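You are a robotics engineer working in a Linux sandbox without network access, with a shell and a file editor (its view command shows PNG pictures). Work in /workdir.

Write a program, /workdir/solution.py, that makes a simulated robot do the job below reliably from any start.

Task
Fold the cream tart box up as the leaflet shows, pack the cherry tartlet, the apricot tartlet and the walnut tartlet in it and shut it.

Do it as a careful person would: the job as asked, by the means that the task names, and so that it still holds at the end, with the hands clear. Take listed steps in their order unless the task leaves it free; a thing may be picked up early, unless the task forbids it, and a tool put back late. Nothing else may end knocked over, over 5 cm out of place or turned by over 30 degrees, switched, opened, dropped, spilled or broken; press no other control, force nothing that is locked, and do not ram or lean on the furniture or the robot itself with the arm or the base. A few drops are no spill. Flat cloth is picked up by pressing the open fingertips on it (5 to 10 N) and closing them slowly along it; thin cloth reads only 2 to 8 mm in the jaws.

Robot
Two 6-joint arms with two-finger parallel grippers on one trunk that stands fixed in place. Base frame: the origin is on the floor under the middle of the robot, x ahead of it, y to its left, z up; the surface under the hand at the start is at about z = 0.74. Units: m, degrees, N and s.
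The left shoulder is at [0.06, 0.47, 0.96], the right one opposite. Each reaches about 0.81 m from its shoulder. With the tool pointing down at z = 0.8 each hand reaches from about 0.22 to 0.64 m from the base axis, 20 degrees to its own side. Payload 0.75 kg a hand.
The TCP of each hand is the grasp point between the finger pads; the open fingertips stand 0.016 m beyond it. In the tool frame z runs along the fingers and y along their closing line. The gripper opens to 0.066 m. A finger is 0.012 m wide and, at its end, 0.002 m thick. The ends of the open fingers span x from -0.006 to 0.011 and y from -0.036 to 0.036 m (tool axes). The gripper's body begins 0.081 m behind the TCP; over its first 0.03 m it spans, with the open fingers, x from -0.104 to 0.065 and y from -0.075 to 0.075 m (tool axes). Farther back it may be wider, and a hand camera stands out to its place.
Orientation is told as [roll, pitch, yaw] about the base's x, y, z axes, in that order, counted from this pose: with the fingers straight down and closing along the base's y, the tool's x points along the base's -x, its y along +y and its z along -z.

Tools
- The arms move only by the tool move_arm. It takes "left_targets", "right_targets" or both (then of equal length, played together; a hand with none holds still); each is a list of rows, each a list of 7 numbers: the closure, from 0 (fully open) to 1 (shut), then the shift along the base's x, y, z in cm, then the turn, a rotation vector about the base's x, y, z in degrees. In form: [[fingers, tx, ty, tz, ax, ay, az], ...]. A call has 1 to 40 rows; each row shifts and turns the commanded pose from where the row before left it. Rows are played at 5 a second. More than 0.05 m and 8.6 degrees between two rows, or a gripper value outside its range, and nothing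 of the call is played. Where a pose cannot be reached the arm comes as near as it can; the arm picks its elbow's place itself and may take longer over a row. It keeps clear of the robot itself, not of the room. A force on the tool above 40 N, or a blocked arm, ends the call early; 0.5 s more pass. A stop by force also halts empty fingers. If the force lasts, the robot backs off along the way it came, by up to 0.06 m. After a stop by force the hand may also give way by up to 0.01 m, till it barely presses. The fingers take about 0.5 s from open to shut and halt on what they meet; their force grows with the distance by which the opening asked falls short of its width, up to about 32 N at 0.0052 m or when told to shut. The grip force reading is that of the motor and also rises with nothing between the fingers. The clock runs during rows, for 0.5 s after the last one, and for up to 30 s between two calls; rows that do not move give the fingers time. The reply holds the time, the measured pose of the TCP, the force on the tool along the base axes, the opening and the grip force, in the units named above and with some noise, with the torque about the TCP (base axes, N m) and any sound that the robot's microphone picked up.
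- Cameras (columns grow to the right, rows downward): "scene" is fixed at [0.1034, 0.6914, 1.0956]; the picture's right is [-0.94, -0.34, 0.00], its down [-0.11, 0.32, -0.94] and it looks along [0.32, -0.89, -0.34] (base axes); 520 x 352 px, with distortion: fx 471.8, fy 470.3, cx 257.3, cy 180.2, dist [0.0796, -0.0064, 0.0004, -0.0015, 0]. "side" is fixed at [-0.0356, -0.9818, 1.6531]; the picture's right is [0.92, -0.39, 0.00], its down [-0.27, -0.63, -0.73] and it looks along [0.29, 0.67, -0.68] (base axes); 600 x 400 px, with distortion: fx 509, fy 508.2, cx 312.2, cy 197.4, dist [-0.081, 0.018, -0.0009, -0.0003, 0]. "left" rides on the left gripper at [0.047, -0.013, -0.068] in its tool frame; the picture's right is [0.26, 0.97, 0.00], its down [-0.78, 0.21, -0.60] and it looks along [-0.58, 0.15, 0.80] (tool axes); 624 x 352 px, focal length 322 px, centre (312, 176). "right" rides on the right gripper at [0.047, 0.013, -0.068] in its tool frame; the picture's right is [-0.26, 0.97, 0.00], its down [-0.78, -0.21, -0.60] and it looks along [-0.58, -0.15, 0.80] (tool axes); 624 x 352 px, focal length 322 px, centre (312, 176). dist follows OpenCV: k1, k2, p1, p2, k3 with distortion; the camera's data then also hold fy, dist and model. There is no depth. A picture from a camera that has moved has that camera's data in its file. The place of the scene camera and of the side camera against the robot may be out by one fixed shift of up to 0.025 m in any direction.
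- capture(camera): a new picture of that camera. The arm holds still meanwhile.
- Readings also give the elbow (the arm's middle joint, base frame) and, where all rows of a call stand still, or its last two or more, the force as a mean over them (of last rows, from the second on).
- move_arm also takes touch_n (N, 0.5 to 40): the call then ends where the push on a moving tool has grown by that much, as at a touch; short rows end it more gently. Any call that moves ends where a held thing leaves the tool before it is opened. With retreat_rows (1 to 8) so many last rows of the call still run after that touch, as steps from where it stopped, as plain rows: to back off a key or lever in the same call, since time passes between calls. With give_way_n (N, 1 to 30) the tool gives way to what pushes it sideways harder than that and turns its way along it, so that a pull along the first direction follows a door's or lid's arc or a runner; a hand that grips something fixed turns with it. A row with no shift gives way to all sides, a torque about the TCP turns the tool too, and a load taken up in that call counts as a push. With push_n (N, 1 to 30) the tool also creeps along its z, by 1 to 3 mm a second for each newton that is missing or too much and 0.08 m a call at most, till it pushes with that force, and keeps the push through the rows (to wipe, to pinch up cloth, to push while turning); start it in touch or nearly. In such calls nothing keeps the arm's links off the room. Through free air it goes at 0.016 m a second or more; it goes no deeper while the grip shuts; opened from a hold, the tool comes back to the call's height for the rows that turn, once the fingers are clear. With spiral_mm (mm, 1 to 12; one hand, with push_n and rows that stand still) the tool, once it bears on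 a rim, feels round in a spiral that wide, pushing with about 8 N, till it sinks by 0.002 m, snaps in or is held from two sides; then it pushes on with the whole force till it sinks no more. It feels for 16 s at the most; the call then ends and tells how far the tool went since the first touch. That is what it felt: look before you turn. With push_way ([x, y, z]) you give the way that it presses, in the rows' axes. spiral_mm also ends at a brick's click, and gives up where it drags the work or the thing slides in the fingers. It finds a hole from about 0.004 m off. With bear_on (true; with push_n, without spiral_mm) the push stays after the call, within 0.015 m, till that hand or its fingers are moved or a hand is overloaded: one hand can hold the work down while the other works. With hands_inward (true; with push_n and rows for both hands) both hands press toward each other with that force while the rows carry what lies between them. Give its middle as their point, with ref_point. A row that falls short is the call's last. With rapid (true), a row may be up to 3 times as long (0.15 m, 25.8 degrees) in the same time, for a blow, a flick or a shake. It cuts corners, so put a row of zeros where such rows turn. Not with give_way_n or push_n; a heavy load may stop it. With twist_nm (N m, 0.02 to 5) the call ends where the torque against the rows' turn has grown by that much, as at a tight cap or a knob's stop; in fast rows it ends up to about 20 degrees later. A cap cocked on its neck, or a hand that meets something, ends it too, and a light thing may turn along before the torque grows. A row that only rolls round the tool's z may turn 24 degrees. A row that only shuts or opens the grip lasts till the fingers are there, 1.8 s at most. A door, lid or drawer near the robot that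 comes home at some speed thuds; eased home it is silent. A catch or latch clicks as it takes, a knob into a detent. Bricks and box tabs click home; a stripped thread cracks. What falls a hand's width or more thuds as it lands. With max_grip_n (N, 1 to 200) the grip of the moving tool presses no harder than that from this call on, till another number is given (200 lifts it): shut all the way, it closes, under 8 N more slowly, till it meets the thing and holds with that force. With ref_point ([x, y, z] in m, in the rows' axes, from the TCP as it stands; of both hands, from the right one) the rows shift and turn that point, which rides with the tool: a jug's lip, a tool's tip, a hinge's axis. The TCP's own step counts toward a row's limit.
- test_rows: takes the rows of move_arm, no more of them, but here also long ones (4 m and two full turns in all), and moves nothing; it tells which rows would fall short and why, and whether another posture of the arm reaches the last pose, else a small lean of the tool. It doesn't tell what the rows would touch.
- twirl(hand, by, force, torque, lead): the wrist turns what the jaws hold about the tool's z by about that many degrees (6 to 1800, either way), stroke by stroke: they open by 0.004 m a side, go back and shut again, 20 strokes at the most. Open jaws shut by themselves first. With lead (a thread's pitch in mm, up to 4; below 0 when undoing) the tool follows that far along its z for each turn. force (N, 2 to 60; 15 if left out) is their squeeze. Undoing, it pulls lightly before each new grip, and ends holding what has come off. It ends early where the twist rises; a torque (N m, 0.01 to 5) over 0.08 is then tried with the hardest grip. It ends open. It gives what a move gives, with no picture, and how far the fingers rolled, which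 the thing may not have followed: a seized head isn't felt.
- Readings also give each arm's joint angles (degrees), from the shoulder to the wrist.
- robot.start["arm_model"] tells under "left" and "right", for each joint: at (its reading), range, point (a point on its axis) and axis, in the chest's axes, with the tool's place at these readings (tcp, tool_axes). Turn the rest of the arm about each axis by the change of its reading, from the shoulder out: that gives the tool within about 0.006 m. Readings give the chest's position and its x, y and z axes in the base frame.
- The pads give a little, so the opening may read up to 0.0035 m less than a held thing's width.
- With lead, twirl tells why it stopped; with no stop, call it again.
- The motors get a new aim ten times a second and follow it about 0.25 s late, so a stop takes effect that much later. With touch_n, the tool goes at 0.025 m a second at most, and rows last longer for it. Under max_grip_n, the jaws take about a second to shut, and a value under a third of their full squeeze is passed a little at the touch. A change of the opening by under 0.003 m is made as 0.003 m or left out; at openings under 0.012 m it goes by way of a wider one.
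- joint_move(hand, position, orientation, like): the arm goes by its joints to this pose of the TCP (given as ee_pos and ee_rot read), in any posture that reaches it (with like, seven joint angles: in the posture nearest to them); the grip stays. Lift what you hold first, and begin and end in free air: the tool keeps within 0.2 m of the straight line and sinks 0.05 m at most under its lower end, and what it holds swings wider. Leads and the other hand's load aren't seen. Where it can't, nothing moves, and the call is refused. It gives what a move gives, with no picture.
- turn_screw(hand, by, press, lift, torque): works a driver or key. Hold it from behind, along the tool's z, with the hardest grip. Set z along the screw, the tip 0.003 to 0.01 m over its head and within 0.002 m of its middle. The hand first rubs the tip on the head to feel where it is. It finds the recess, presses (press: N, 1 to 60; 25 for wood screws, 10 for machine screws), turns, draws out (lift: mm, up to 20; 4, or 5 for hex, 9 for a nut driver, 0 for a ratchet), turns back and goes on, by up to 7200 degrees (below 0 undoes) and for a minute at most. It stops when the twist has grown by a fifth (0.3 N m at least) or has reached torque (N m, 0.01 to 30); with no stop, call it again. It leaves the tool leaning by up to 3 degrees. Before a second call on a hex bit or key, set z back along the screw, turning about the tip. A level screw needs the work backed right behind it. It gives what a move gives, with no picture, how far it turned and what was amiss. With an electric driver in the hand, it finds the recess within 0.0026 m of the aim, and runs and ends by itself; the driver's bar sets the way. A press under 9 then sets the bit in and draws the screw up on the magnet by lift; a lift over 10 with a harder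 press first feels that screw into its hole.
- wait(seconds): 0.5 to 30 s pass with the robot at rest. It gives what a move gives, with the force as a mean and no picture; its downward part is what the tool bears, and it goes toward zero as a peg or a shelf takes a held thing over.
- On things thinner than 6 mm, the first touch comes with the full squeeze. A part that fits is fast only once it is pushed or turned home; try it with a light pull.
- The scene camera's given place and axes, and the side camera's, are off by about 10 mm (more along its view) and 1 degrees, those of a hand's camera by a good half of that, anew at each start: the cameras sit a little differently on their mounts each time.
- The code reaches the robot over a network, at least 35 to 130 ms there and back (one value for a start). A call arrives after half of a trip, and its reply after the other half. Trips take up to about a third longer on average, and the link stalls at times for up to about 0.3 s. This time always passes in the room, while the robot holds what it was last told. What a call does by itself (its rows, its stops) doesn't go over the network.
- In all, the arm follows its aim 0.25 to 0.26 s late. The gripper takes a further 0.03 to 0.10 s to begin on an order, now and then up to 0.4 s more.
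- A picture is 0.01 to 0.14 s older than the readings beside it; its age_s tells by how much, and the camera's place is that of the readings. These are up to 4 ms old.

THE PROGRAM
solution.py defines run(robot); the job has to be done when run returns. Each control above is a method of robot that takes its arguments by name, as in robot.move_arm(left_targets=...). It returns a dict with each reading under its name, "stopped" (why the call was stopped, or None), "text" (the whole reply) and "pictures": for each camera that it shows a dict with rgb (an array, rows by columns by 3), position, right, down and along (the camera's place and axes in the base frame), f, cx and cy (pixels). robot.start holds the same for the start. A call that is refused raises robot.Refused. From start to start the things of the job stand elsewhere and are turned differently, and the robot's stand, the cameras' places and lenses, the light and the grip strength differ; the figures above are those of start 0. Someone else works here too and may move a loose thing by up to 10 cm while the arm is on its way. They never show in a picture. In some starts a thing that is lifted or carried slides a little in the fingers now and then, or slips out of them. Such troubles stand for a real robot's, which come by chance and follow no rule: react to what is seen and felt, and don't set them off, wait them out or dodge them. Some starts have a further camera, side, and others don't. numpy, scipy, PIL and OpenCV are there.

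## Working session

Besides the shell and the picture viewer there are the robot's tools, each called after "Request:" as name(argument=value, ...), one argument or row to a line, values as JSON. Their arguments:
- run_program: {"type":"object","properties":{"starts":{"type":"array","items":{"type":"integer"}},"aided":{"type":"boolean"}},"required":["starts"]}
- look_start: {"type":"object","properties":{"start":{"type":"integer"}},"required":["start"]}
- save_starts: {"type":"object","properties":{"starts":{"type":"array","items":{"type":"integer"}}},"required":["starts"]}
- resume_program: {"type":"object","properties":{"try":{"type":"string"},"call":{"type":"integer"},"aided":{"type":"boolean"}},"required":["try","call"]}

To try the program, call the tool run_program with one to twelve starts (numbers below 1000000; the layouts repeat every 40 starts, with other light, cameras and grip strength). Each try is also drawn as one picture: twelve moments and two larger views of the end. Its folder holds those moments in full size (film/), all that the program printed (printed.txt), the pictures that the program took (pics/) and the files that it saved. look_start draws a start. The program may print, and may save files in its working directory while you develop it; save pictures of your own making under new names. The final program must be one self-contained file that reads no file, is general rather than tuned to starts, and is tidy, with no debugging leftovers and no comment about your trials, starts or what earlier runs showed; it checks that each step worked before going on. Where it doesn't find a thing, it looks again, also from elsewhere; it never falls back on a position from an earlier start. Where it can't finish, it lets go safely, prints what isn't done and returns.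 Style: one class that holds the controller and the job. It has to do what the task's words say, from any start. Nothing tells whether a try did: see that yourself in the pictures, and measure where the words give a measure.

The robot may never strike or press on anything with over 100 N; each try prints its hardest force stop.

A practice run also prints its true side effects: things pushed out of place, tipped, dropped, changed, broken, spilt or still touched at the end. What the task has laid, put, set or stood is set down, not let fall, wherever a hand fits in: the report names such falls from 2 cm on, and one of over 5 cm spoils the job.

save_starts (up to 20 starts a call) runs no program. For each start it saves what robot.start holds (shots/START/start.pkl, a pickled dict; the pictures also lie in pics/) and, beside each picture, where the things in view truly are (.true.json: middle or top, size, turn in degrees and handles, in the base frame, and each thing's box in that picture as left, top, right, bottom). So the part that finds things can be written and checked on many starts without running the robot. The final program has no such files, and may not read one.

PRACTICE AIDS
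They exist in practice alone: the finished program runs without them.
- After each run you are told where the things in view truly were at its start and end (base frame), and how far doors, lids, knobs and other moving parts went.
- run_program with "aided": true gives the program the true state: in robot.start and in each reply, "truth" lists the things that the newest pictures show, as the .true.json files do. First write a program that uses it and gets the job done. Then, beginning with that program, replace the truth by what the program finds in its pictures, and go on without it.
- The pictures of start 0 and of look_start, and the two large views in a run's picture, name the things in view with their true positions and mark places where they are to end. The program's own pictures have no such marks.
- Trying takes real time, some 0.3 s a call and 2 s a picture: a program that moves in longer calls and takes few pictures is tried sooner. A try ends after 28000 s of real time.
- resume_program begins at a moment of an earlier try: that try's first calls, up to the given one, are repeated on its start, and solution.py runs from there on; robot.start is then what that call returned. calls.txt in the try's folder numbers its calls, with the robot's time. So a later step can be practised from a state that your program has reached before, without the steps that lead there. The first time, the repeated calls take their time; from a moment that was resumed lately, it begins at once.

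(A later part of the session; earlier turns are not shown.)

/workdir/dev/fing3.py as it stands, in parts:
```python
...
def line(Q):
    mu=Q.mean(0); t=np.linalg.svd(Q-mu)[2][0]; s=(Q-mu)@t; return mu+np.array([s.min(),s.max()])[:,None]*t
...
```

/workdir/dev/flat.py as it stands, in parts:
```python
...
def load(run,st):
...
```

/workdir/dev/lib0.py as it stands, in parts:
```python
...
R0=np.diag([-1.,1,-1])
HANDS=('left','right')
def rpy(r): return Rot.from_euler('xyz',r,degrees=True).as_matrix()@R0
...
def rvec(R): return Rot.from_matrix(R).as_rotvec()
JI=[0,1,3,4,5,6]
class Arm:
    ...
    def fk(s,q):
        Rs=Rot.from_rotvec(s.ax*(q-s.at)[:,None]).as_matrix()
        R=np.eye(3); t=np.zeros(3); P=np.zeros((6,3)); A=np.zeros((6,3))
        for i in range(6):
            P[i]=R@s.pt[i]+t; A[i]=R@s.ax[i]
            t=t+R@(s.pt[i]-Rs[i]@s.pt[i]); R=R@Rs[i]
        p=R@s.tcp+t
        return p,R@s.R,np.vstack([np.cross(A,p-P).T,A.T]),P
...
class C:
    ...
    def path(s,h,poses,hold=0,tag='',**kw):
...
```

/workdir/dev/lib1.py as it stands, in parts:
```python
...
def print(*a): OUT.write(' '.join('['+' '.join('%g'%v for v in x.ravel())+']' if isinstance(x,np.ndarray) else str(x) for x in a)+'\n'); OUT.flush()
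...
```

Request:
run_program(
  starts=[8,6,27],
  aided=true,
)

```text
start 8: the program ran to its end; ended at 150 s after 91 calls; force stops 0; side effects: none; picture: runs/014_start8/film.png
truly, at the start (base frame, m): cream tart box middle [0.391, -0.061, 0.741], turned 169.0 degrees; cherry tartlet middle [0.416, 0.274, 0.754], turned -110.0 degrees; cream tart box inside top [0.391, -0.063, 0.743], turned 169.0 degrees; apricot tartlet middle [0.492, 0.242, 0.754], turned -70.0 degrees; walnut tartlet middle [0.567, 0.21, 0.754], turned -30.0 degrees; cream tart box right side middle [0.271, -0.039, 0.741], turned to 0.0 degrees (shut 90.0, open 0.0); cream tart box back wall middle [0.37, -0.176, 0.741], turned to -0.0 degrees (shut 90.0, open 0.0); black baking tray middle [0.492, 0.242, 0.746], turned -110.0 degrees; cream tart box right back ear middle [0.25, -0.153, 0.741], turned to 0.0 degrees (shut 90.0, open 0.0); cream tart box inner wall middle [0.423, 0.109, 0.741], turned to 0.0 degrees (shut 90.0, open 0.0); cream tart box front wall middle [0.413, 0.054, 0.741], turned to -0.0 degrees (shut 90.0, open 0.0); cream tart box right front ear middle [0.292, 0.077, 0.741], turned to -0.0 degrees (shut 90.0, open 0.0); cream tart box left side middle [0.512, -0.083, 0.741], turned to 0.0 degrees (shut 90.0, open 0.0); cream tart box wall top middle [0.418, 0.082, 0.741], turned to -0.0 degrees (shut 90.0, open 0.0); cream tart box left back ear middle [0.491, -0.198, 0.741], turned to 0.0 degrees (shut 90.0, open 0.0); cream tart box lid middle [0.35, -0.285, 0.741], turned to 0.0 degrees (shut 90.0, open 0.0)
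truly, at the end (base frame, m): cream tart box middle [0.391, -0.061, 0.741], turned 169.0 degrees; cherry tartlet middle [0.416, 0.274, 0.754], turned -110.0 degrees; cream tart box inside top [0.391, -0.063, 0.743], turned 169.0 degrees; apricot tartlet middle [0.492, 0.242, 0.754], turned -70.0 degrees; walnut tartlet middle [0.567, 0.21, 0.754], turned -30.0 degrees; cream tart box lid flap middle [0.33, -0.391, 0.741], turned to 0.0 degrees (shut 90.0, open 0.0); cream tart box right lid wing middle [0.238, -0.268, 0.741], turned to 0.0 degrees (shut 90.0, open 0.0); cream tart box lid middle [0.35, -0.285, 0.741], turned to 0.0 degrees (shut 90.0, open 0.0); cream tart box left lid wing middle [0.46, -0.309, 0.741], turned to 0.0 degrees (shut 90.0, open 0.0); cream tart box right back ear middle [0.25, -0.153, 0.741], turned to 0.0 degrees (shut 90.0, open 0.0); cream tart box back wall middle [0.37, -0.176, 0.741], turned to -0.0 degrees (shut 90.0, open 0.0); black baking tray middle [0.492, 0.242, 0.746], turned -110.0 degrees; cream tart box right front ear middle [0.292, 0.077, 0.741], turned to -0.0 degrees (shut 90.0, open 0.0); cream tart box left back ear middle [0.491, -0.198, 0.741], turned to 0.0 degrees (shut 90.0, open 0.0); cream tart box inner wall middle [0.423, 0.109, 0.741], turned to 0.0 degrees (shut 90.0, open 0.0)
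truly, parts that move: cream tart box right side turns from 90 (shut) to 0 (open) degrees: 0 at the start, 0 to 0 on the way, 0 at the end; cream tart box back wall turns from 90 (shut) to 0 (open) degrees: -0 at the start, -0 to -0 on the way, -0 at the end; cream tart box right back ear turns from 90 (shut) to 0 (open) degrees: 0 at the start, 0 to 0 on the way, 0 at the end; cream tart box inner wall turns from 90 (shut) to 0 (open) degrees: 0 at the start, 0 to 0 on the way, 0 at the end; cream tart box front wall turns from 90 (shut) to 0 (open) degrees: -0 at the start, -0 to -0 on the way, -0 at the end; cream tart box right front ear turns from 90 (shut) to 0 (open) degrees: -0 at the start, -0 to -0 on the way, -0 at the end; cream tart box left side turns from 90 (shut) to 0 (open) degrees: 0 at the start, 0 to 0 on the way, 0 at the end; cream tart box wall top turns from 90 (shut) to 0 (open) degrees: -0 at the start, -0 to -0 on the way, -0 at the end

start 6: the program ran to its end; ended at 156 s after 91 calls; force stops 0; side effects: none; picture: runs/014_start6/film.png
truly, at the start (base frame, m): cream tart box middle [0.347, -0.028, 0.741], turned 178.0 degrees; cherry tartlet middle [0.421, 0.378, 0.754], turned 125.0 degrees; cream tart box inside top [0.347, -0.03, 0.743], turned 178.0 degrees; apricot tartlet middle [0.351, 0.335, 0.754], turned 165.0 degrees; walnut tartlet middle [0.282, 0.291, 0.754], turned -155.0 degrees; cream tart box right side middle [0.224, -0.023, 0.741], turned to 0.0 degrees (shut 90.0, open 0.0); cream tart box right front ear middle [0.229, 0.094, 0.741], turned to -0.0 degrees (shut 90.0, open 0.0); cream tart box front wall middle [0.352, 0.088, 0.741], turned to -0.0 degrees (shut 90.0, open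 0.0); cream tart box wall top middle [0.353, 0.117, 0.741], turned to -0.0 degrees (shut 90.0, open 0.0); cream tart box inner wall middle [0.354, 0.145, 0.741], turned to 0.0 degrees (shut 90.0, open 0.0); cream tart box right back ear middle [0.22, -0.139, 0.741], turned to 0.0 degrees (shut 90.0, open 0.0); cream tart box back wall middle [0.342, -0.145, 0.741], turned to -0.0 degrees (shut 90.0, open 0.0); cream tart box left side middle [0.469, -0.034, 0.741], turned to 0.0 degrees (shut 90.0, open 0.0); cream tart box left front ear middle [0.474, 0.084, 0.741], turned to -0.0 degrees (shut 90.0, open 0.0); cream tart box left back ear middle [0.464, -0.15, 0.741], turned to 0.0 degrees (shut 90.0, open 0.0); black baking tray middle [0.351, 0.335, 0.746], turned 125.0 degrees
truly, at the end (base frame, m): cream tart box middle [0.347, -0.028, 0.741], turned 178.0 degrees; cherry tartlet middle [0.421, 0.378, 0.754], turned 125.0 degrees; cream tart box inside top [0.347, -0.03, 0.743], turned 178.0 degrees; apricot tartlet middle [0.351, 0.335, 0.754], turned 165.0 degrees; walnut tartlet middle [0.282, 0.291, 0.754], turned -155.0 degrees; black baking tray middle [0.351, 0.335, 0.746], turned 125.0 degrees; cream tart box lid flap middle [0.333, -0.363, 0.741], turned to 0.0 degrees (shut 90.0, open 0.0); cream tart box right lid wing middle [0.225, -0.255, 0.741], turned to 0.0 degrees (shut 90.0, open 0.0); cream tart box lid middle [0.337, -0.256, 0.741], turned to 0.0 degrees (shut 90.0, open 0.0); cream tart box left lid wing middle [0.45, -0.264, 0.741], turned to 0.0 degrees (shut 90.0, open 0.0); cream tart box right back ear middle [0.22, -0.139, 0.741], turned to 0.0 degrees (shut 90.0, open 0.0); cream tart box inner wall middle [0.354, 0.145, 0.741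], turned to 0.0 degrees (shut 90.0, open 0.0); cream tart box back wall middle [0.342, -0.145, 0.741], turned to -0.0 degrees (shut 90.0, open 0.0); cream tart box wall top middle [0.353, 0.117, 0.741], turned to -0.0 degrees (shut 90.0, open 0.0); cream tart box right front ear middle [0.229, 0.094, 0.741], turned to -0.0 degrees (shut 90.0, open 0.0); cream tart box front wall middle [0.352, 0.088, 0.741], turned to -0.0 degrees (shut 90.0, open 0.0)
truly, parts that move: cream tart box right side turns from 90 (shut) to 0 (open) degrees: 0 at the start, 0 to 0 on the way, 0 at the end; cream tart box right front ear turns from 90 (shut) to 0 (open) degrees: -0 at the start, -0 to -0 on the way, -0 at the end; cream tart box front wall turns from 90 (shut) to 0 (open) degrees: -0 at the start, -0 to -0 on the way, -0 at the end; cream tart box wall top turns from 90 (shut) to 0 (open) degrees: -0 at the start, -0 to -0 on the way, -0 at the end; cream tart box inner wall turns from 90 (shut) to 0 (open) degrees: 0 at the start, 0 to 0 on the way, 0 at the end; cream tart box right back ear turns from 90 (shut) to 0 (open) degrees: 0 at the start, 0 to 0 on the way, 0 at the end; cream tart box back wall turns from 90 (shut) to 0 (open) degrees: -0 at the start, -0 to -0 on the way, -0 at the end; cream tart box left side turns from 90 (shut) to 0 (open) degrees: 0 at the start, 0 to 0 on the way, 0 at the end

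start 27: the program ran to its end; ended at 158 s after 91 calls; force stops 0; side effects: none; picture: runs/014_start27/film.png
truly, at the start (base frame, m): cream tart box middle [0.469, -0.057, 0.741], turned 180.0 degrees; cherry tartlet middle [0.585, 0.293, 0.754], turned 111.0 degrees; cream tart box inside top [0.469, -0.059, 0.743], turned 180.0 degrees; apricot tartlet middle [0.507, 0.268, 0.754], turned 151.0 degrees; walnut tartlet middle [0.429, 0.243, 0.754], turned -169.0 degrees; cream tart box right side middle [0.346, -0.057, 0.741], turned to 0.0 degrees (shut 90.0, open 0.0); cream tart box right back ear middle [0.346, -0.173, 0.741], turned to 0.0 degrees (shut 90.0, open 0.0); cream tart box right front ear middle [0.347, 0.061, 0.741], turned to -0.0 degrees (shut 90.0, open 0.0); cream tart box back wall middle [0.468, -0.174, 0.741], turned to -0.0 degrees (shut 90.0, open 0.0); cream tart box front wall middle [0.469, 0.06, 0.741], turned to -0.0 degrees (shut 90.0, open 0.0); cream tart box wall top middle [0.469, 0.088, 0.741], turned to -0.0 degrees (shut 90.0, open 0.0); cream tart box inner wall middle [0.469, 0.116, 0.741], turned to 0.0 degrees (shut 90.0, open 0.0); cream tart box right lid wing middle [0.355, -0.288, 0.741], turned to 0.0 degrees (shut 90.0, open 0.0); cream tart box left side middle [0.591, -0.058, 0.741], turned to 0.0 degrees (shut 90.0, open 0.0); cream tart box lid middle [0.467, -0.286, 0.741], turned to 0.0 degrees (shut 90.0, open 0.0); cream tart box left back ear middle [0.59, -0.174, 0.741], turned to 0.0 degrees (shut 90.0, open 0.0)
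truly, at the end (base frame, m): cream tart box middle [0.469, -0.057, 0.741], turned 180.0 degrees; cherry tartlet middle [0.585, 0.293, 0.754], turned 111.0 degrees; cream tart box inside top [0.469, -0.059, 0.743], turned 180.0 degrees; apricot tartlet middle [0.507, 0.268, 0.754], turned 151.0 degrees; walnut tartlet middle [0.429, 0.243, 0.754], turned -169.0 degrees; cream tart box right lid wing middle [0.355, -0.288, 0.741], turned to 0.0 degrees (shut 90.0, open 0.0); cream tart box lid flap middle [0.467, -0.393, 0.741], turned to 0.0 degrees (shut 90.0, open 0.0); cream tart box right back ear middle [0.346, -0.173, 0.741], turned to 0.0 degrees (shut 90.0, open 0.0); cream tart box lid middle [0.467, -0.286, 0.741], turned to 0.0 degrees (shut 90.0, open 0.0); black baking tray middle [0.507, 0.268, 0.746], turned 111.0 degrees; cream tart box back wall middle [0.468, -0.174, 0.741], turned to -0.0 degrees (shut 90.0, open 0.0)
truly, parts that move: cream tart box right side turns from 90 (shut) to 0 (open) degrees: 0 at the start, 0 to 0 on the way, 0 at the end; cream tart box right back ear turns from 90 (shut) to 0 (open) degrees: 0 at the start, 0 to 0 on the way, 0 at the end; cream tart box right front ear turns from 90 (shut) to 0 (open) degrees: -0 at the start, -0 to -0 on the way, -0 at the end; cream tart box back wall turns from 90 (shut) to 0 (open) degrees: -0 at the start, -0 to -0 on the way, -0 at the end; cream tart box front wall turns from 90 (shut) to 0 (open) degrees: -0 at the start, -0 to -0 on the way, -0 at the end; cream tart box wall top turns from 90 (shut) to 0 (open) degrees: -0 at the start, -0 to -0 on the way, -0 at the end; cream tart box inner wall turns from 90 (shut) to 0 (open) degrees: 0 at the start, 0 to 0 on the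 way, 0 at the end; cream tart box right lid wing turns from 90 (shut) to 0 (open) degrees: 0 at the start, 0 to 0 on the way, 0 at the end
```

```bash
cd /workdir; cat > dev/an8.py <<'E'
from lib0 import *
import sys
from scipy.optimize import least_squares
def data(run,h):
    log=pickle.load(open(run+'/log.pkl','rb')); A=Arm(log[0]['L']['arm_model'][h]); D=[]
    for e in log:
        if e['name']=='start' or (e['name']=='move_arm' and h+'_targets' in e['kw']):
            L=e['L']; q=np.radians(np.array(L[h+'_joint angles'])[JI]); p,R,J,P=A.fk(q)
            pm=np.array(L[h+'_ee_pos']); Rm=rpy(L[h+'_ee_rot'])
            D.append(dict(q=q,J=J,P=P,p=p,R=R,pm=pm,Rm=Rm,pc=e['p'][h],Rc=e['R'][h],tau=J.T@np.r_[L[h+'_contact_force'],L[h+'_ft_torque']],e=np.linalg.solve(J,np.r_[e['p'][h]-pm,rvec(e['R'][h]@Rm.T)])))
    return A,D
def grav(d):
    # torque per kg at elbow, wrist, hand
    out=np.zeros((3,6)); Ax=d['J'][3:].T
    for k,(pt,n) in enumerate(((d['P'][2],2),(d['P'][4],3),(d['p']-0.12*d['R'][:,2],6))):
        for j in range(n): out[k,j]=np.cross(Ax[j],pt-d['P'][j])[2]*9.81
    return out
if __name__=='__main__':
  import PIL.Image
  W=np.full((6*150,6*260,3),255,np.uint8)
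  for r,(st,h) in enumerate([(s,h) for s in(8,6,27) for h in HANDS]):
    A,D=data(f'runs/014_start{st}',h); n=len(D)
    E=np.array([d['e'] for d in D]); T=np.array([d['tau'] for d in D]); G=np.array([grav(d) for d in D]); Ji=np.array([np.linalg.inv(d['J']) for d in D])
    X=np.zeros((n,6,6+6+6))
    X[:,:,:6]=-Ji
    for j in range(6): X[:,j,6+j]=T[:,j]
    X[:,1,12]=G[:,0,1];X[:,1,13]=G[:,2,1];X[:,2,14]=G[:,2,2];X[:,3,15]=G[:,2,3];X[:,4,16]=G[:,2,4];X[:,2,17]=G[:,1,2]
    w=np.array([1,1,1,.5,.5,.3]); x=np.linalg.lstsq((X*w[:,None]).reshape(-1,18),(E*w).ravel(),rcond=None)[0]; res=E-X@x
    print(st,h,'off',(x[:6]*[1e3,1e3,1e3,57,57,57]).round(1),'K',(1/x[6:12]).round(1),'sag',(x[12:]*1e3).round(1),'res',np.degrees(res.std(0)).round(2))
    E2=np.degrees(E+Ji@x[:6]); dq=np.diff(np.array([d['q'] for d in D]),axis=0)
    for j in range(6):
        for i in range(1,n):
            g=G[i,2,j]; cv2.circle(W,(int(260*j+130+g*(18 if j<3 else 100)*(1 if j not in(0,5) else 0)+(np.degrees(dq[i-1,j]).clip(-10,10)*10 if j in(0,5) else 0)),int(150*r+75-E2[i,j]*45)),2,(0,0,255) if dq[i-1,j]>0.003 else (255,0,0) if dq[i-1,j]<-0.003 else (0,160,0),-1)
        cv2.line(W,(260*j,150*r+75),(260*j+250,150*r+75),(0,0,0)); cv2.line(W,(260*j+130,150*r+30),(260*j+130,150*r+120),(0,0,0))
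  cv2.imwrite('v/a.png',W)
E
python3 dev/an8.py
```

```text
8 left off [ 3.9 -8.5 12.9 -1.3 -1.2 -0.7] K [1226.2  108.9 -176.1  125.1  517.    -9.6] sag [ -0.1   3.9 -21.5  -4.   26.4  35.4] res [0.42 0.77 0.55 1.12 0.73 0.85]
8 right off [-6.9 -7.7 -2.6 -1.9  0.4  0. ] K [-101.9  434.4 -224.7 -231.7  455.4  -13.2] sag [ 4.5  0.9  0.3 88.8  4.5 -8.9] res [0.53 0.73 0.73 1.02 0.91 1.06]
6 left off [-5.3  6.1 -6.   1.4  0.8 -0.3] K [-226.6  282.4 -151.   -29.2  214.7  147.6] sag [ -1.5   3.9  23.2 -33.6 -19.7 -32.2] res [0.41 0.89 0.77 0.94 0.87 0.77]
6 right off [-4.7 -6.9  1.8 -1.6 -0.   0.1] K [  918.8 23542.4  -201.8   -22.    368.7  -178.2] sag [  1.8   1.7  13.5 100.1  -0.5 -21.5] res [0.65 0.69 0.55 1.31 0.74 1.4 ]
27 left off [ 0.1  3.7  3.5  0.4 -0.4 -0.2] K [-1750.3   178.   -273.5   -83.7 -2776.8   -17.3] sag [ -3.2   5.4  18.5 -10.3 -36.3 -17.1] res [0.52 0.67 0.56 0.89 0.62 0.86]
27 right off [ 3.6  1.2  5.9 -0.1 -1.   0. ] K [ 457.9 2383.4 -196.7  477.7  936.9  -23.1] sag [ -1.2   1.3  15.5 -16.8 125.8 -10.1] res [0.6  0.75 0.72 1.49 1.06 1.37]
```

View /workdir/v/a.png

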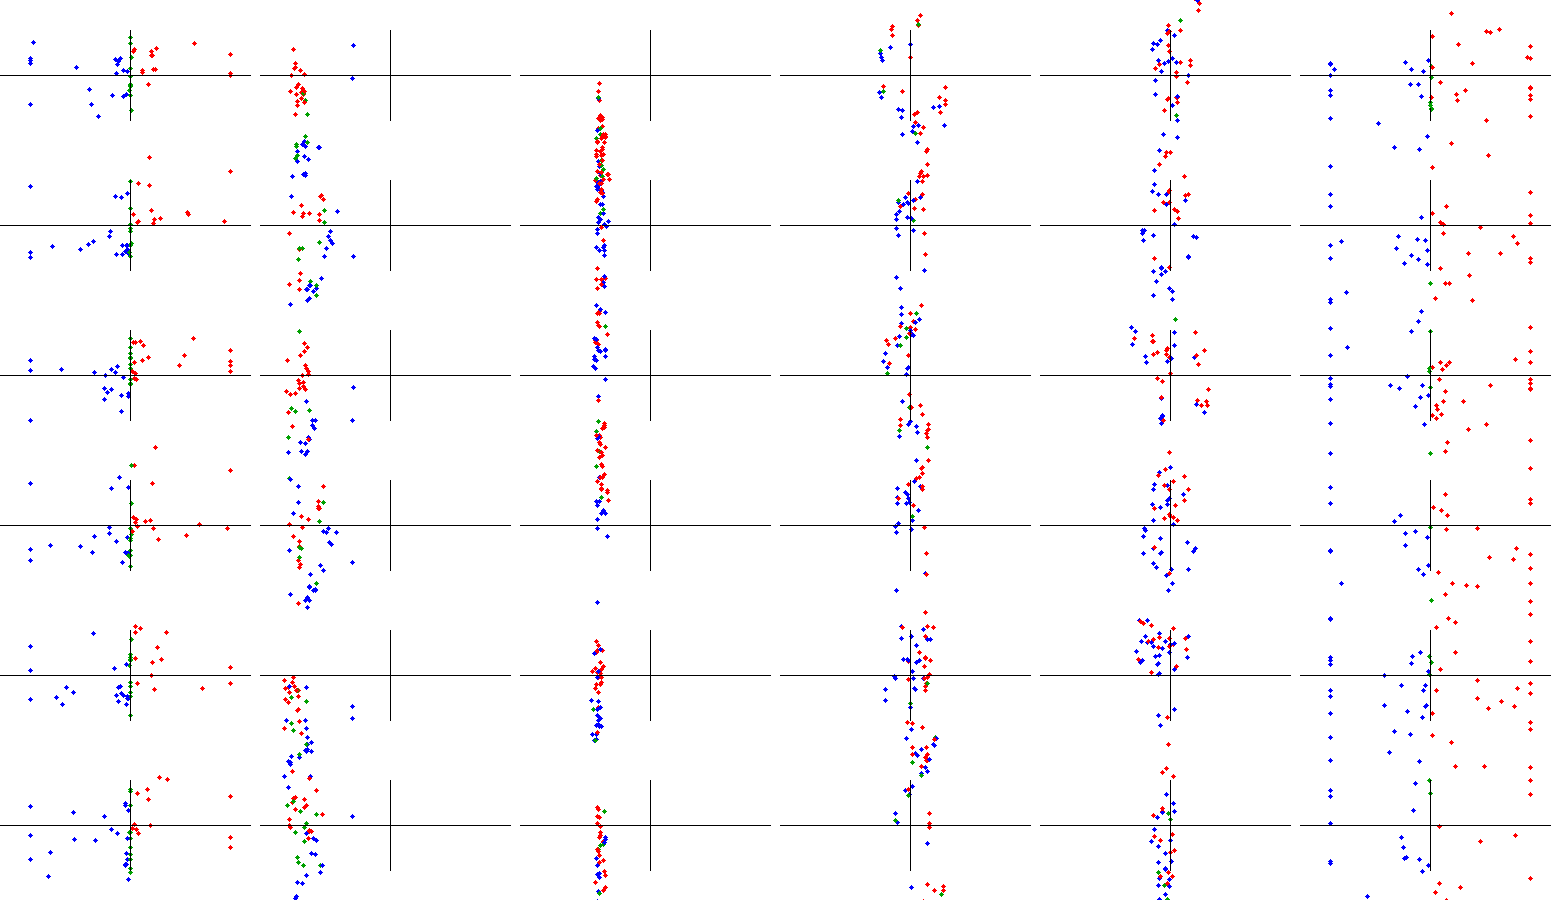

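```bash
cd /workdir; python3 - <<'E'
import sys;sys.path.insert(0,'dev')
from an8 import *
A,D=data('runs/014_start8','right')
for i in range(1,26):
    d=D[i]; print(i,np.degrees(d['q']-D[i-1]['q']).round(1),np.degrees(d['e']).round(2),d['tau'].round(2),(1e3*(d['pm']-d['p'])).round(1),np.degrees(rvec(d['Rm']@d['R'].T)).round(2))
E
```

```text
1 [-11.7  -9.1  38.4  12.5 -41.8  85.8] [-1.1  -0.76  1.15  2.88 -2.13 -2.2 ] [ 0.01  0.29 -1.42  0.01 -0.97 -0.08] [ 0.2 -0.1  0.1] [-0.02  0.03 -0.08]
2 [-0.5 -3.9  2.7 -1.3 -0.8  3.9] [-0.97 -0.68  1.12  2.34 -1.97 -1.99] [ 0.05  0.16 -1.49  0.1  -0.98 -0.02] [-0.4  0.1 -0.1] [-0.01  0.    0.12]
3 [-0.2 -0.1  0.4  0.7 -0.4  1.9] [-1.03 -0.82  1.5   2.9  -2.5  -2.69] [ 0.09 -0.34 -1.9   0.02 -1.02 -0.13] [-0.2  0.1 -0.4] [-0.01  0.07 -0.06]
4 [-0.7  0.   0.1  1.8  0.8  0. ] [-1.04 -0.6   0.88  2.47 -1.62 -2.72] [ 0.35  0.15 -1.58  0.24 -1.09  0.03] [-0.   0.1  0. ] [ 0.   -0.   -0.04]
5 [  9.4  17.1 -34.7 -14.7  29.4   8.3] [-0.33 -0.27  0.22  1.38 -1.67 -0.77] [-0.19  0.92  2.45 -0.03  1.6  -0.01] [-0.1  0.2 -0. ] [-0.02 -0.01  0.05]
6 [ 0.8  4.2 -1.3 -2.4 -0.4  5.1] [-0.31 -0.68  0.91  1.47 -2.34 -0.57] [-0.52  0.98  2.64 -0.11  1.84 -0.03] [-0.3  0.4 -0.1] [-0.03  0.07 -0.03]
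7 [-0.2  0.5 -0.1  2.1 -0.6 -1.2] [-0.96 -0.48  0.95  1.56 -2.15 -1.32] [0.17 0.45 1.82 0.07 1.39 0.06] [-0.3  0.2 -0.1] [0.05 0.06 0.05]
8 [ 0.7  0.1  2.7 -0.3 -4.8 -0.3] [-0.36 -1.67  1.38  1.38 -2.18 -1.46] [ 0.16 -0.54 -2.24  0.12 -1.57  0.03] [-0.2  0.3 -0.3] [-0.01 -0.02  0.07]
9 [ -7.7  -7.9  19.8  10.6 -15.   -8.4] [-0.84 -1.07  0.9   2.44 -1.76 -2.6 ] [-0.17 -0.48 -2.26  0.09 -1.39  0.06] [0.  0.  0.2] [ 0.07 -0.04  0.01]
10 [ 0.  -2.8  4.1 -0.6 -4.9 -0.9] [-1.07 -1.01  1.02  2.45 -1.9  -3.12] [-0.2  -0.38 -2.19  0.15 -1.29  0.1 ] [-0.1  0.5 -0.1] [-0.06  0.03 -0.08]
11 [ -4.2   1.5   0.2   5.8  -2.2 -11.6] [-0.77  0.94  0.02  2.7  -1.59 -3.02] [-0.2  -1.24 -0.39  0.04  0.19  0.04] [-0.3  0.1 -0. ] [-0.02  0.05  0.  ]
12 [ 0.   0.1  3.6  2.  -3.9  1.1] [-0.42 -0.6   0.6   2.94 -1.52 -2.52] [-0.53 -0.12 -2.16 -0.05 -1.34 -0.06] [-0.1  0.4  0.3] [ 0.08 -0.06  0.07]
13 [  2.2 -15.3   4.8 -25.7  23.8 -13.6] [-0.1  -0.68  0.47  0.88 -0.6  -1.19] [ 0.36 -0.06 -1.67  0.15 -1.19  0.1 ] [ 0.   0.2 -0.3] [ 0.01  0.07 -0.03]
14 [ 2.4  0.9 -3.1 -1.4  1.4 -1.9] [-0.3   0.77 -1.08  1.17 -0.51 -1.33] [-0.29  0.56  2.07  0.19  1.11  0.07] [-0.3  0.1 -0.3] [-0.06  0.    0.08]
15 [ 0.4  0.4  2.  -0.8 -4.7 -0.2] [-0.22  0.61  0.2   0.98 -0.86 -1.25] [-0.03 -1.23 -1.23 -0.05 -0.19  0.07] [-0.2 -0.1  0. ] [0.01 0.04 0.02]
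16 [ 0.7  0.   0.  -0.4  0.3  1.3] [-0.39  0.11 -0.39  1.26 -0.54 -0.86] [-0.39  0.17  0.36 -0.13  0.11 -0.05] [ 0.3 -0.3 -0.3] [-0.07 -0.01 -0.08]
17 [ -5.    1.3  15.8  34.1 -30.6 -40.4] [-0.95  1.22 -0.04  2.79  0.06 -3.04] [-0.11 -1.   -1.01  0.13 -0.25  0.05] [-0.5  0.1  0.2] [-0.01 -0.02  0.02]
18 [-2.1 -0.1 -2.3 -3.4 10.  -3.2] [-0.63  0.91 -1.14  0.92  0.16 -2.01] [0.48 0.51 1.24 0.16 0.53 0.11] [-0.3  0.2 -0.2] [ 0.03  0.07 -0.02]
19 [-1.3 -2.1  3.3  1.9 -2.6 -2.6] [-1.03  0.1  -0.07  1.92  0.14 -2.78] [-0.26 -0.22 -1.93  0.2  -1.04  0.06] [0.5 0.3 0.3] [ 0.06 -0.12 -0.06]
20 [-0.7 -1.5  3.1  2.3 -2.5 -3.4] [-0.83  0.4  -0.17  1.63 -0.03 -2.62] [-0.39 -0.03 -1.96  0.19 -1.1   0.05] [-0.4 -0.2 -0.4] [-0.09  0.06  0.04]
21 [ 15.9  17.2 -46.4 -29.5  31.1 -45.9] [ 0.76  0.97 -1.79 -1.13  0.62  0.21] [-0.32  0.59  2.22  0.11  1.49  0.09] [ 0.1  0.1 -0.2] [ 0.01  0.06 -0.02]
22 [ 0.9  1.2 -1.8 -0.2  1.1  0.2] [ 0.48  0.92 -1.89 -0.59  0.72  0.81] [-0.53  0.71  2.48 -0.05  1.64 -0.06] [-0.4  0.2 -0.2] [0.02 0.03 0.03]
23 [ 0.   0.6  3.7 -0.4 -9.1  5.8] [ 0.53  1.12 -1.01 -0.95  0.65  1.03] [-0.15 -1.04 -0.89 -0.14 -0.19 -0.07] [-0.1 -0.2 -0.3] [-0.09  0.02 -0.04]
24 [ 1.9  0.  -5.7 -3.1 13.6 10.3] [ 0.43  0.21 -1.75 -0.44  0.75  0.33] [-0.6   0.99  1.71 -0.08  0.88 -0.05] [-0.3 -0.  -0.5] [-0.01  0.02  0.07]
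25 [ -3.7  17.4 -21.5  13.7  14.9  56.5] [-0.73  1.39 -2.69  1.15  0.97 -0.22] [ 0.19  1.44  2.67 -0.03  1.86 -0.04] [0.2 0.5 0.6] [ 0.1  -0.05  0.03]
```

```bash
cd /workdir; cat > dev/an9.py <<'E'
from an8 import *
W=np.full((6*150,6*260,3),255,np.uint8)
for r,(st,h) in enumerate([(s,h) for s in(8,6,27) for h in HANDS]):
    A,D=data(f'runs/014_start{st}',h); D=D[:-1]; n=len(D)
    E=np.array([d['e'] for d in D]); G=np.array([grav(d) for d in D]); Ji=np.array([np.linalg.inv(d['J']) for d in D])
    Q=np.array([d['q'] for d in D]); dq=np.diff(Q,axis=0,prepend=Q[:1]); mv=np.abs(dq)>np.radians(0.35); S=np.sign(dq)
    X=np.zeros((n,6,6+6+4)); X[:,:,:3]=-Ji[:,:,:3]; X[:,:,3:6]=-Ji[:,:,3:]@np.array([d['Rc'] for d in D])
    for j in range(6): X[:,j,6+j]=S[:,j]
    for j in(1,2,3,4): X[:,j,11+j]=G[:,2,j]
    w=np.array([1,1,1,.5,.5,.3])*mv
    for it in range(4):
        x=np.linalg.lstsq((X*w[:,:,None]).reshape(-1,X.shape[2]),(E*w).ravel(),rcond=None)[0]; res=E-X@x; w=np.array([1,1,1,.5,.5,.3])*mv/np.sqrt(1+(res/0.003)**2)
    print(st,h,'off',(x[:6]*[1e3,1e3,1e3,57,57,57]).round(1),'f',np.degrees(x[6:12]).round(2),'sag',(x[12:]*1e3).round(1),'res',np.array([np.degrees(np.median(np.abs(res[mv[:,j],j]))) for j in range(6)]).round(2))
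    E2=np.degrees(E-X[:,:,:6]@x[:6])
    for j in range(6):
        for i in range(1,n):
            g=G[i,2,j]; cv2.circle(W,(int(260*j+130+((g+4)*50 if j==1 else (g+2.7)*80 if j==2 else g*100 if j in(3,4) else np.degrees(dq[i,j]).clip(-10,10)*10)),int(150*r+75-(E2[i,j]-E2[:,j].mean())*55)),2,(0,160,0) if not mv[i,j] else (0,0,255) if dq[i,j]>0 else (255,0,0),-1)
        cv2.line(W,(260*j,150*r+75),(260*j+250,150*r+75),(0,0,0)); cv2.line(W,(260*j+130,150*r+20),(260*j+130,150*r+130),(0,0,0))
cv2.imwrite('v/a.png',W)
E
python3 dev/an9.py
```

```text
8 left off [-0.9 -2.2  6.6  0.6 -1.   0.2] f [0.21 0.81 0.55 0.12 0.12 0.42] sag [ 4.6  3.  12.9 10.2] res [0.14 0.15 0.16 0.13 0.22 0.19]
8 right off [-0.9 -1.5  9.8 -1.2 -1.   0.2] f [0.33 0.68 0.59 0.16 0.25 0.35] sag [ 5.4  1.  15.5  3.1] res [0.09 0.1  0.15 0.15 0.11 0.13]
6 left off [ 0.5 -1.2  6.2  0.2 -1.1 -0. ] f [0.28 0.78 0.53 0.12 0.17 0.35] sag [ 4.3  3.3 10.1  3.3] res [0.07 0.13 0.26 0.12 0.18 0.13]
6 right off [ 0.4  0.2 12.6 -1.5 -0.8  0.1] f [0.27 0.64 0.52 0.16 0.16 0.39] sag [4.1 2.7 6.9 3.8] res [0.09 0.1  0.12 0.16 0.13 0.24]
27 left off [ 0.8  2.   6.7  0.6 -0.7  0.2] f [0.3  0.77 0.48 0.12 0.11 0.39] sag [ 4.8  2.4 19.1 -3.3] res [0.12 0.14 0.14 0.17 0.22 0.3 ]
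27 right off [-0.7  0.  12.7 -1.3 -0.9  0.1] f [0.26 0.8  0.52 0.14 0.2  0.36] sag [ 5.7  0.9 13.  -0.6] res [0.1  0.14 0.19 0.11 0.19 0.13]
```

View /workdir/v/a.png

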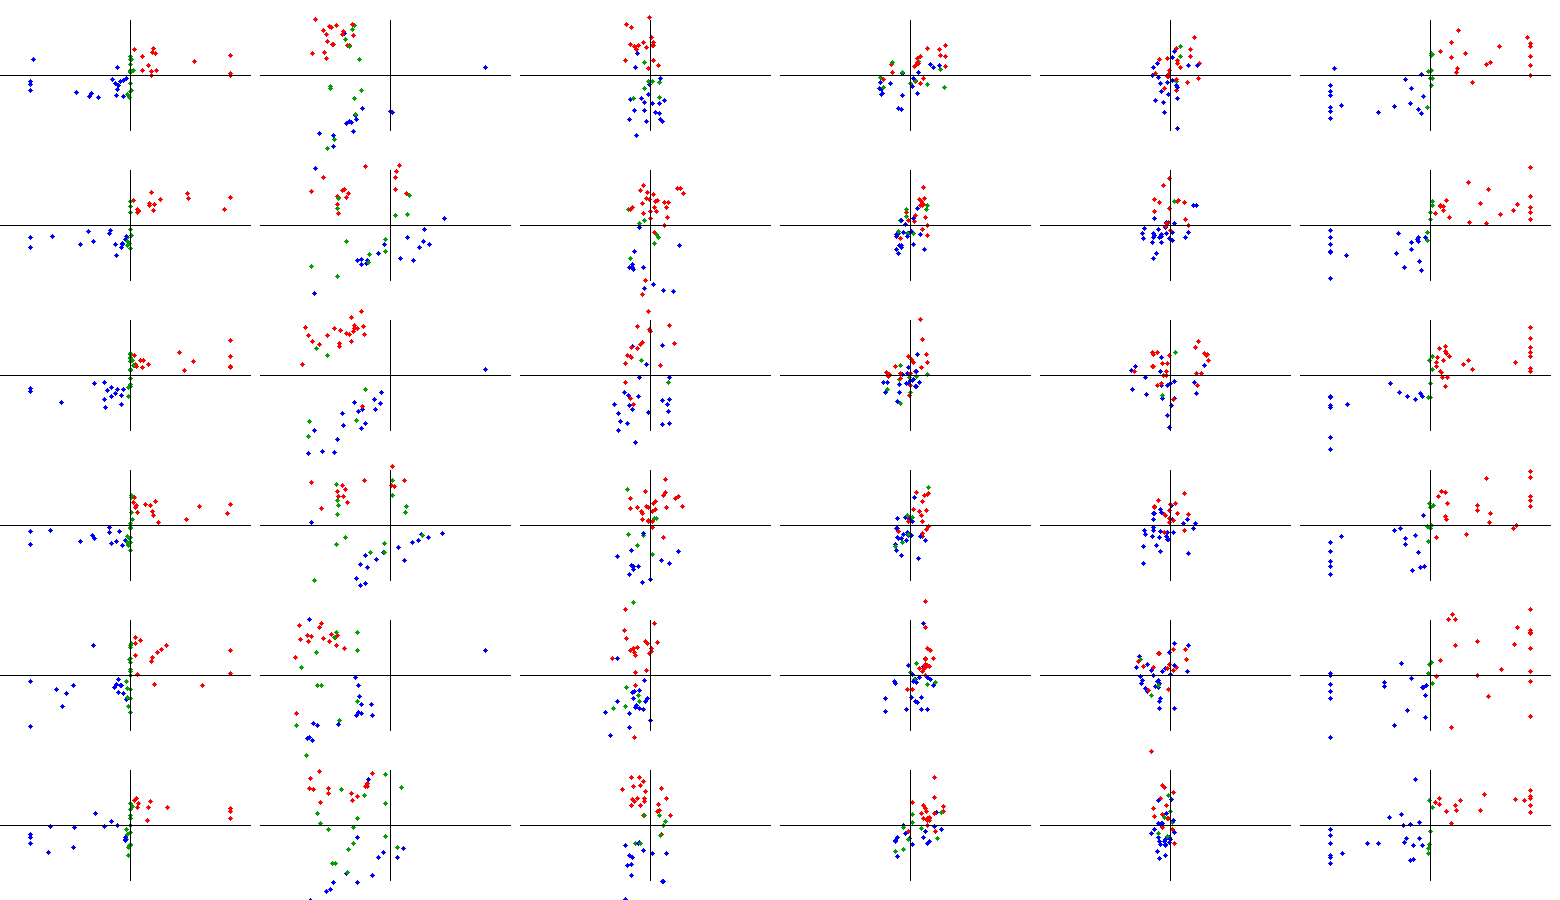

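```bash
cd /workdir; cat > dev/an10.py <<'E'
from an8 import *
sets=[]
for st in(8,6,27):
  for h in HANDS:
    A,D=data(f'runs/014_start{st}',h); D=D[:-1]; print(st,h,np.degrees(rvec(D[0]['Rm']@R0.T)).round(1),np.degrees(D[0]['q']).round(1),D[0]['pm'],D[0]['tau'].round(1)); sets.append((A,D))
def feats(D,k):
    n=len(D); G=np.array([grav(d) for d in D]); Ji=np.array([np.linalg.inv(d['J']) for d in D]); Q=np.array([d['q'] for d in D]); dq=np.diff(Q,axis=0,prepend=Q[:1]); mv=np.abs(dq)>np.radians(0.35); S=np.sign(dq)
    X=np.zeros((n,6,36+18)); X[:,:,6*k:6*k+3]=-Ji[:,:,:3]; X[:,:,6*k+3:6*k+6]=-Ji[:,:,3:]@np.array([d['Rc'] for d in D])
    for j in range(6): X[:,j,36+j]=S[:,j]
    for j in(1,2,3,4): X[:,j,41+j]=G[:,2,j]; X[:,j,45+j]=np.abs(G[:,2,j])*S[:,j]
    X[:,1,50]=G[:,0,1]; X[:,1,51]=1; X[:,2,52]=1;X[:,4,53]=1
    return X,np.array([d['e'] for d in D]),mv,np.array([d['J'] for d in D]),dq
F=[feats(D,k) for k,(A,D) in enumerate(sets)]; X,E,mv,J,dq=[np.concatenate(a) for a in zip(*F)]
for drop in([],[50,51,52,53],[47,48,49,50,51,52,53]):
    Xd=X.copy(); Xd[:,:,drop]=0; w=np.array([1,1,1,.5,.5,.3])*mv
    for it in range(5):
        x=np.linalg.lstsq((Xd*w[:,:,None]).reshape(-1,X.shape[2]),(E*w).ravel(),rcond=None)[0]; res=E-Xd@x; w=np.array([1,1,1,.5,.5,.3])*mv/np.sqrt(1+(res/0.003)**2)
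    print(np.degrees(x[36:]).round(3)); print((x[:36].reshape(6,6)*[1e3,1e3,1e3,57,57,57]).round(1))
    ok=mv[:,:3].all(1); C=np.einsum('nij,nj->ni',J,res)*[1e3,1e3,1e3,57,57,57]; print(ok.sum(),'cart',C[ok].std(0).round(2),np.median(np.abs(C[ok]),0).round(2),'joint',np.array([np.degrees(np.median(np.abs(res[mv[:,j],j]))) for j in range(6)]).round(2))
print(np.corrcoef(res[mv.all(1)].T).round(2))
print(np.c_[C[:40].round(1),np.degrees(dq[:40]).round(1)])
E
python3 dev/an10.py
```

```text
8 left [ 0.7  1.  -0.1] [35.3  4.9 96.6  0.  79.7 35.1] [0.3659 0.2538 0.9941] [-0.  -0.2 -0.2  0.  -0.  -0. ]
8 right [-1.2  0.8  0.4] [54.4 27.8 61.7 -0.1 91.9 54. ] [ 0.3439 -0.0735  1.0002] [-0.1  0.2  0.1 -0.1  0.   0. ]
6 left [0.1 1.1 0.5] [  0.2  -7.8 100.9  -0.1  88.1   0.7] [0.374  0.4691 1.0495] [-0.  -0.2 -0.1 -0.  -0.   0. ]
6 right [-1.3  0.6  0.6] [65.6 43.1 46.4  0.1 92.  64.9] [0.2845 0.0246 0.942 ] [ 0.3  0.2  0.   0.1 -0.1 -0. ]
27 left [ 0.8  1.  -0.1] [38.4 -0.9 88.3  0.  93.8 38.3] [0.3342 0.2518 1.0745] [-0.1 -0.  -0.2 -0.1 -0.1 -0. ]
27 right [-1.1  0.8  0.5] [55.3 32.  56.7  0.  92.7 54.8] [ 0.347  -0.055   0.9898] [ 0.2 -0.4 -0.3  0.1 -0.  -0. ]
[ 0.275  0.026  0.633  0.135  0.202  0.369  0.376  0.212  0.823  0.223  0.156 -0.031  0.037 -0.223 -0.11   0.271  0.223 -0.044]
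[[-0.9 -1.9  6.1  0.6 -1.   0.2]
 [-0.2 -1.   9.4 -1.3 -0.9  0.2]
 [ 0.4 -0.7  6.4  0.2 -1.1 -0. ]
 [ 0.2  0.  12.9 -1.5 -0.8  0.1]
 [ 0.9  1.8  6.2  0.7 -0.7  0.2]
 [ 0.1  0.5 11.5 -1.3 -0.9  0.2]]
136 cart [1.17 1.26 2.25 0.23 0.26 0.22] [0.66 0.68 0.63 0.13 0.13 0.13] joint [0.11 0.12 0.17 0.13 0.17 0.19]
[ 0.275  0.061  0.655  0.135  0.204  0.366  0.276  0.139  0.8    0.243  0.149 -0.038  0.039 -0.236  0.     0.     0.     0.   ]
[[-0.9 -1.9  6.3  0.6 -0.9  0.2]
 [-0.2 -1.   9.6 -1.3 -0.9  0.2]
 [ 0.4 -0.7  6.6  0.2 -1.1 -0. ]
 [ 0.2  0.  13.2 -1.5 -0.8  0.1]
 [ 0.9  1.9  6.3  0.7 -0.7  0.2]
 [ 0.1  0.4 11.7 -1.3 -0.9  0.1]]
136 cart [1.17 1.28 2.24 0.23 0.26 0.22] [0.65 0.7  0.67 0.13 0.14 0.13] joint [0.11 0.12 0.17 0.13 0.17 0.19]
[0.275 0.06  0.55  0.14  0.177 0.366 0.276 0.139 0.801 0.175 0.149 0.    0.    0.    0.    0.    0.    0.   ]
[[-0.9 -1.9  6.3  0.6 -0.9  0.2]
 [-0.2 -1.   9.7 -1.3 -1.   0.2]
 [ 0.4 -0.7  6.6  0.2 -1.1 -0. ]
 [ 0.2  0.  13.2 -1.5 -0.8  0.1]
 [ 0.9  1.9  6.3  0.7 -0.7  0.2]
 [ 0.1  0.4 11.7 -1.3 -0.9  0.1]]
136 cart [1.17 1.27 2.24 0.23 0.26 0.22] [0.64 0.69 0.67 0.13 0.13 0.13] joint [0.11 0.12 0.16 0.13 0.17 0.19]
[[ 1.   -0.06  0.04 -0.37 -0.11  0.63]
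 [-0.06  1.   -0.73  0.04  0.52  0.02]
 [ 0.04 -0.73  1.    0.01 -0.82 -0.01]
 [-0.37  0.04  0.01  1.    0.07 -0.62]
 [-0.11  0.52 -0.82  0.07  1.   -0.09]
 [ 0.63  0.02 -0.01 -0.62 -0.09  1.  ]]
[[  -1.9   -1.2   -2.4    0.2    0.2   -0.2    0.     0.     0.     0.     0.     0. ]
 [  -0.5   -0.6    0.4    0.2   -0.2    0.    -9.7  -32.8   21.4    0.3    9.9   -9.6]
 [  -0.5   -0.7   -1.4    0.1    0.2   -0.    26.1   77.3  -73.2    5.     0.8  108.2]
 [  -2.5   -0.7   -1.8    0.     0.1   -0.4    0.     2.2   -7.6    0.7    5.6    2.7]
 [   0.4    2.    -1.2   -0.1    0.     0.1    0.    -1.4    5.7    0.1   -3.7   -0.3]
 [  -1.    -0.3   -0.4   -0.     0.2   -0.2    0.    -3.2   11.     1.8  -11.4   -3.6]
 [   0.2   -1.8    2.4   -0.5   -0.3   -0.1    2.6    2.2    3.8  -29.8    4.8  -24.7]
 [   0.2   -0.9    2.2   -0.2   -0.1    0.3    0.     0.     4.    -1.    -3.2    1. ]
 [  -0.8   -0.7    0.5   -0.     0.4   -0.3    1.2    0.     0.    -0.7    1.1    0.1]
 [  -1.2    0.1   -1.6    0.2    0.3    0.1    0.     0.9   -1.4    0.     0.8    0. ]
 [  -1.4   -1.4   -0.7   -0.2    0.1    0.2   -1.7  -21.1   18.1    9.    -6.5   20.8]
 [  -2.    -0.1  -13.8    1.4    1.1   -0.3   -0.4   -0.1   -1.4    1.     1.2    0.1]
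 [  -2.    -0.5   -2.2    0.     0.3   -0.    -0.6   -0.2    0.     0.3    0.     0.2]
 [  -2.    -0.5   -1.8    0.1    0.3   -0.     2.3    0.3   -3.3   -1.6    3.6    3.6]
 [   0.     1.    -0.8    0.3    0.3   -0.3   -5.4   10.6   -4.    19.    -9.9 -175.7]
 [   0.1    0.3   -0.3    0.1   -0.3   -0.    -1.4    2.7   -2.9    0.4    2.7   -1.9]
 [  -1.6    0.4   -1.3    0.2   -0.    -0.4    0.     2.1   -0.1    0.    -1.2   -1.2]
 [  -0.1   -0.2   -1.6   -0.1    0.2    0.     6.4    2.2   -1.6  -10.3    1.7   11.6]
 [  -0.9   -0.2    0.6    0.1   -0.1   -0.     0.4   -6.3    5.6   -0.7   -8.9   58.2]
 [   1.4   -1.6    2.8   -0.5   -0.3    0.     0.1   -0.1    0.     0.2    0.5    0.1]
 [  -2.1   -0.7   -0.6    0.    -0.3   -0.1   -1.2   -9.3   14.3   -2.1   -7.9    2.8]
 [  -1.     1.7   -0.5    0.4   -0.1    0.1    2.2    3.4   -1.1   -3.1   -5.4    9.7]
 [  -1.2   -0.6  -15.6    1.     1.1    0.1  -12.5   -4.2   -8.9   36.1   14.7 -112.6]
 [  -0.5    0.1   -0.9    0.3   -0.     0.3   -0.9    0.2   -0.2    0.3    2.1   -0.2]
 [   0.5   -0.4   -0.7   -0.1   -0.1   -0.2   -1.3    1.    -1.1   -0.5    1.1   -0.8]
 [  -1.4   -2.4   -0.1   -0.1   -0.     0.1    0.    -1.7    8.5   -2.8  -10.9   -2.5]
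 [  -2.6    3.2   -4.9    0.6    0.7    0.3   -3.9   -1.3   -2.2    4.3    7.7  169.8]
 [   0.     0.7    0.    -0.     0.3    0.1    1.9   -3.4    6.    -7.    -9.9    2.1]
 [  -0.1    0.7    1.1   -0.1    0.3   -0.    -3.2   -9.6   23.6    7.1  -19.9   -8.9]
 [   3.     3.8    1.     0.1    0.1    0.7    0.1   -1.3    1.3    0.    -0.6   -0.9]
 [   2.8    2.    -0.     0.2   -0.2   -0.    14.8   25.5  -53.9  -20.2   42.9 -115.3]
 [   1.6    1.5    8.5   -0.5   -0.9   -0.3   -0.3    0.     1.7    1.7   -0.9    0.2]
 [   0.4    2.     0.5   -0.     0.1    0.1    0.3   -5.2    5.8   -1.1   -5.5   -2. ]
 [   1.3    1.7    0.9    0.3   -0.2   -0.5   -1.3   -7.    11.     4.8   -7.7    4.2]
 [  -1.    -1.1    0.5    0.     0.5   -0.2  -14.8    3.8    8.3   21.9   -2.6  -17.3]
 [   1.8    1.1    8.4   -0.4   -0.9    0.    -0.6    0.1    1.5    1.5   -0.4   -0.7]
 [   1.6    2.5    0.8    0.3   -0.1    0.1    2.1    5.5   -2.8   -0.3    0.2    6.9]
 [   0.9    2.4   -3.2    0.4    0.7   -0.1    0.     0.     0.     0.5   -0.1    0.2]
 [   1.4    2.     1.     0.2    0.3    0.3   18.6    5.5  -14.9  -59.7   23.9   88.1]
 [   0.7    1.2   -0.1    0.1    0.2   -0.1   -4.1   12.1  -14.     4.3    6.4   -5.2]]
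```

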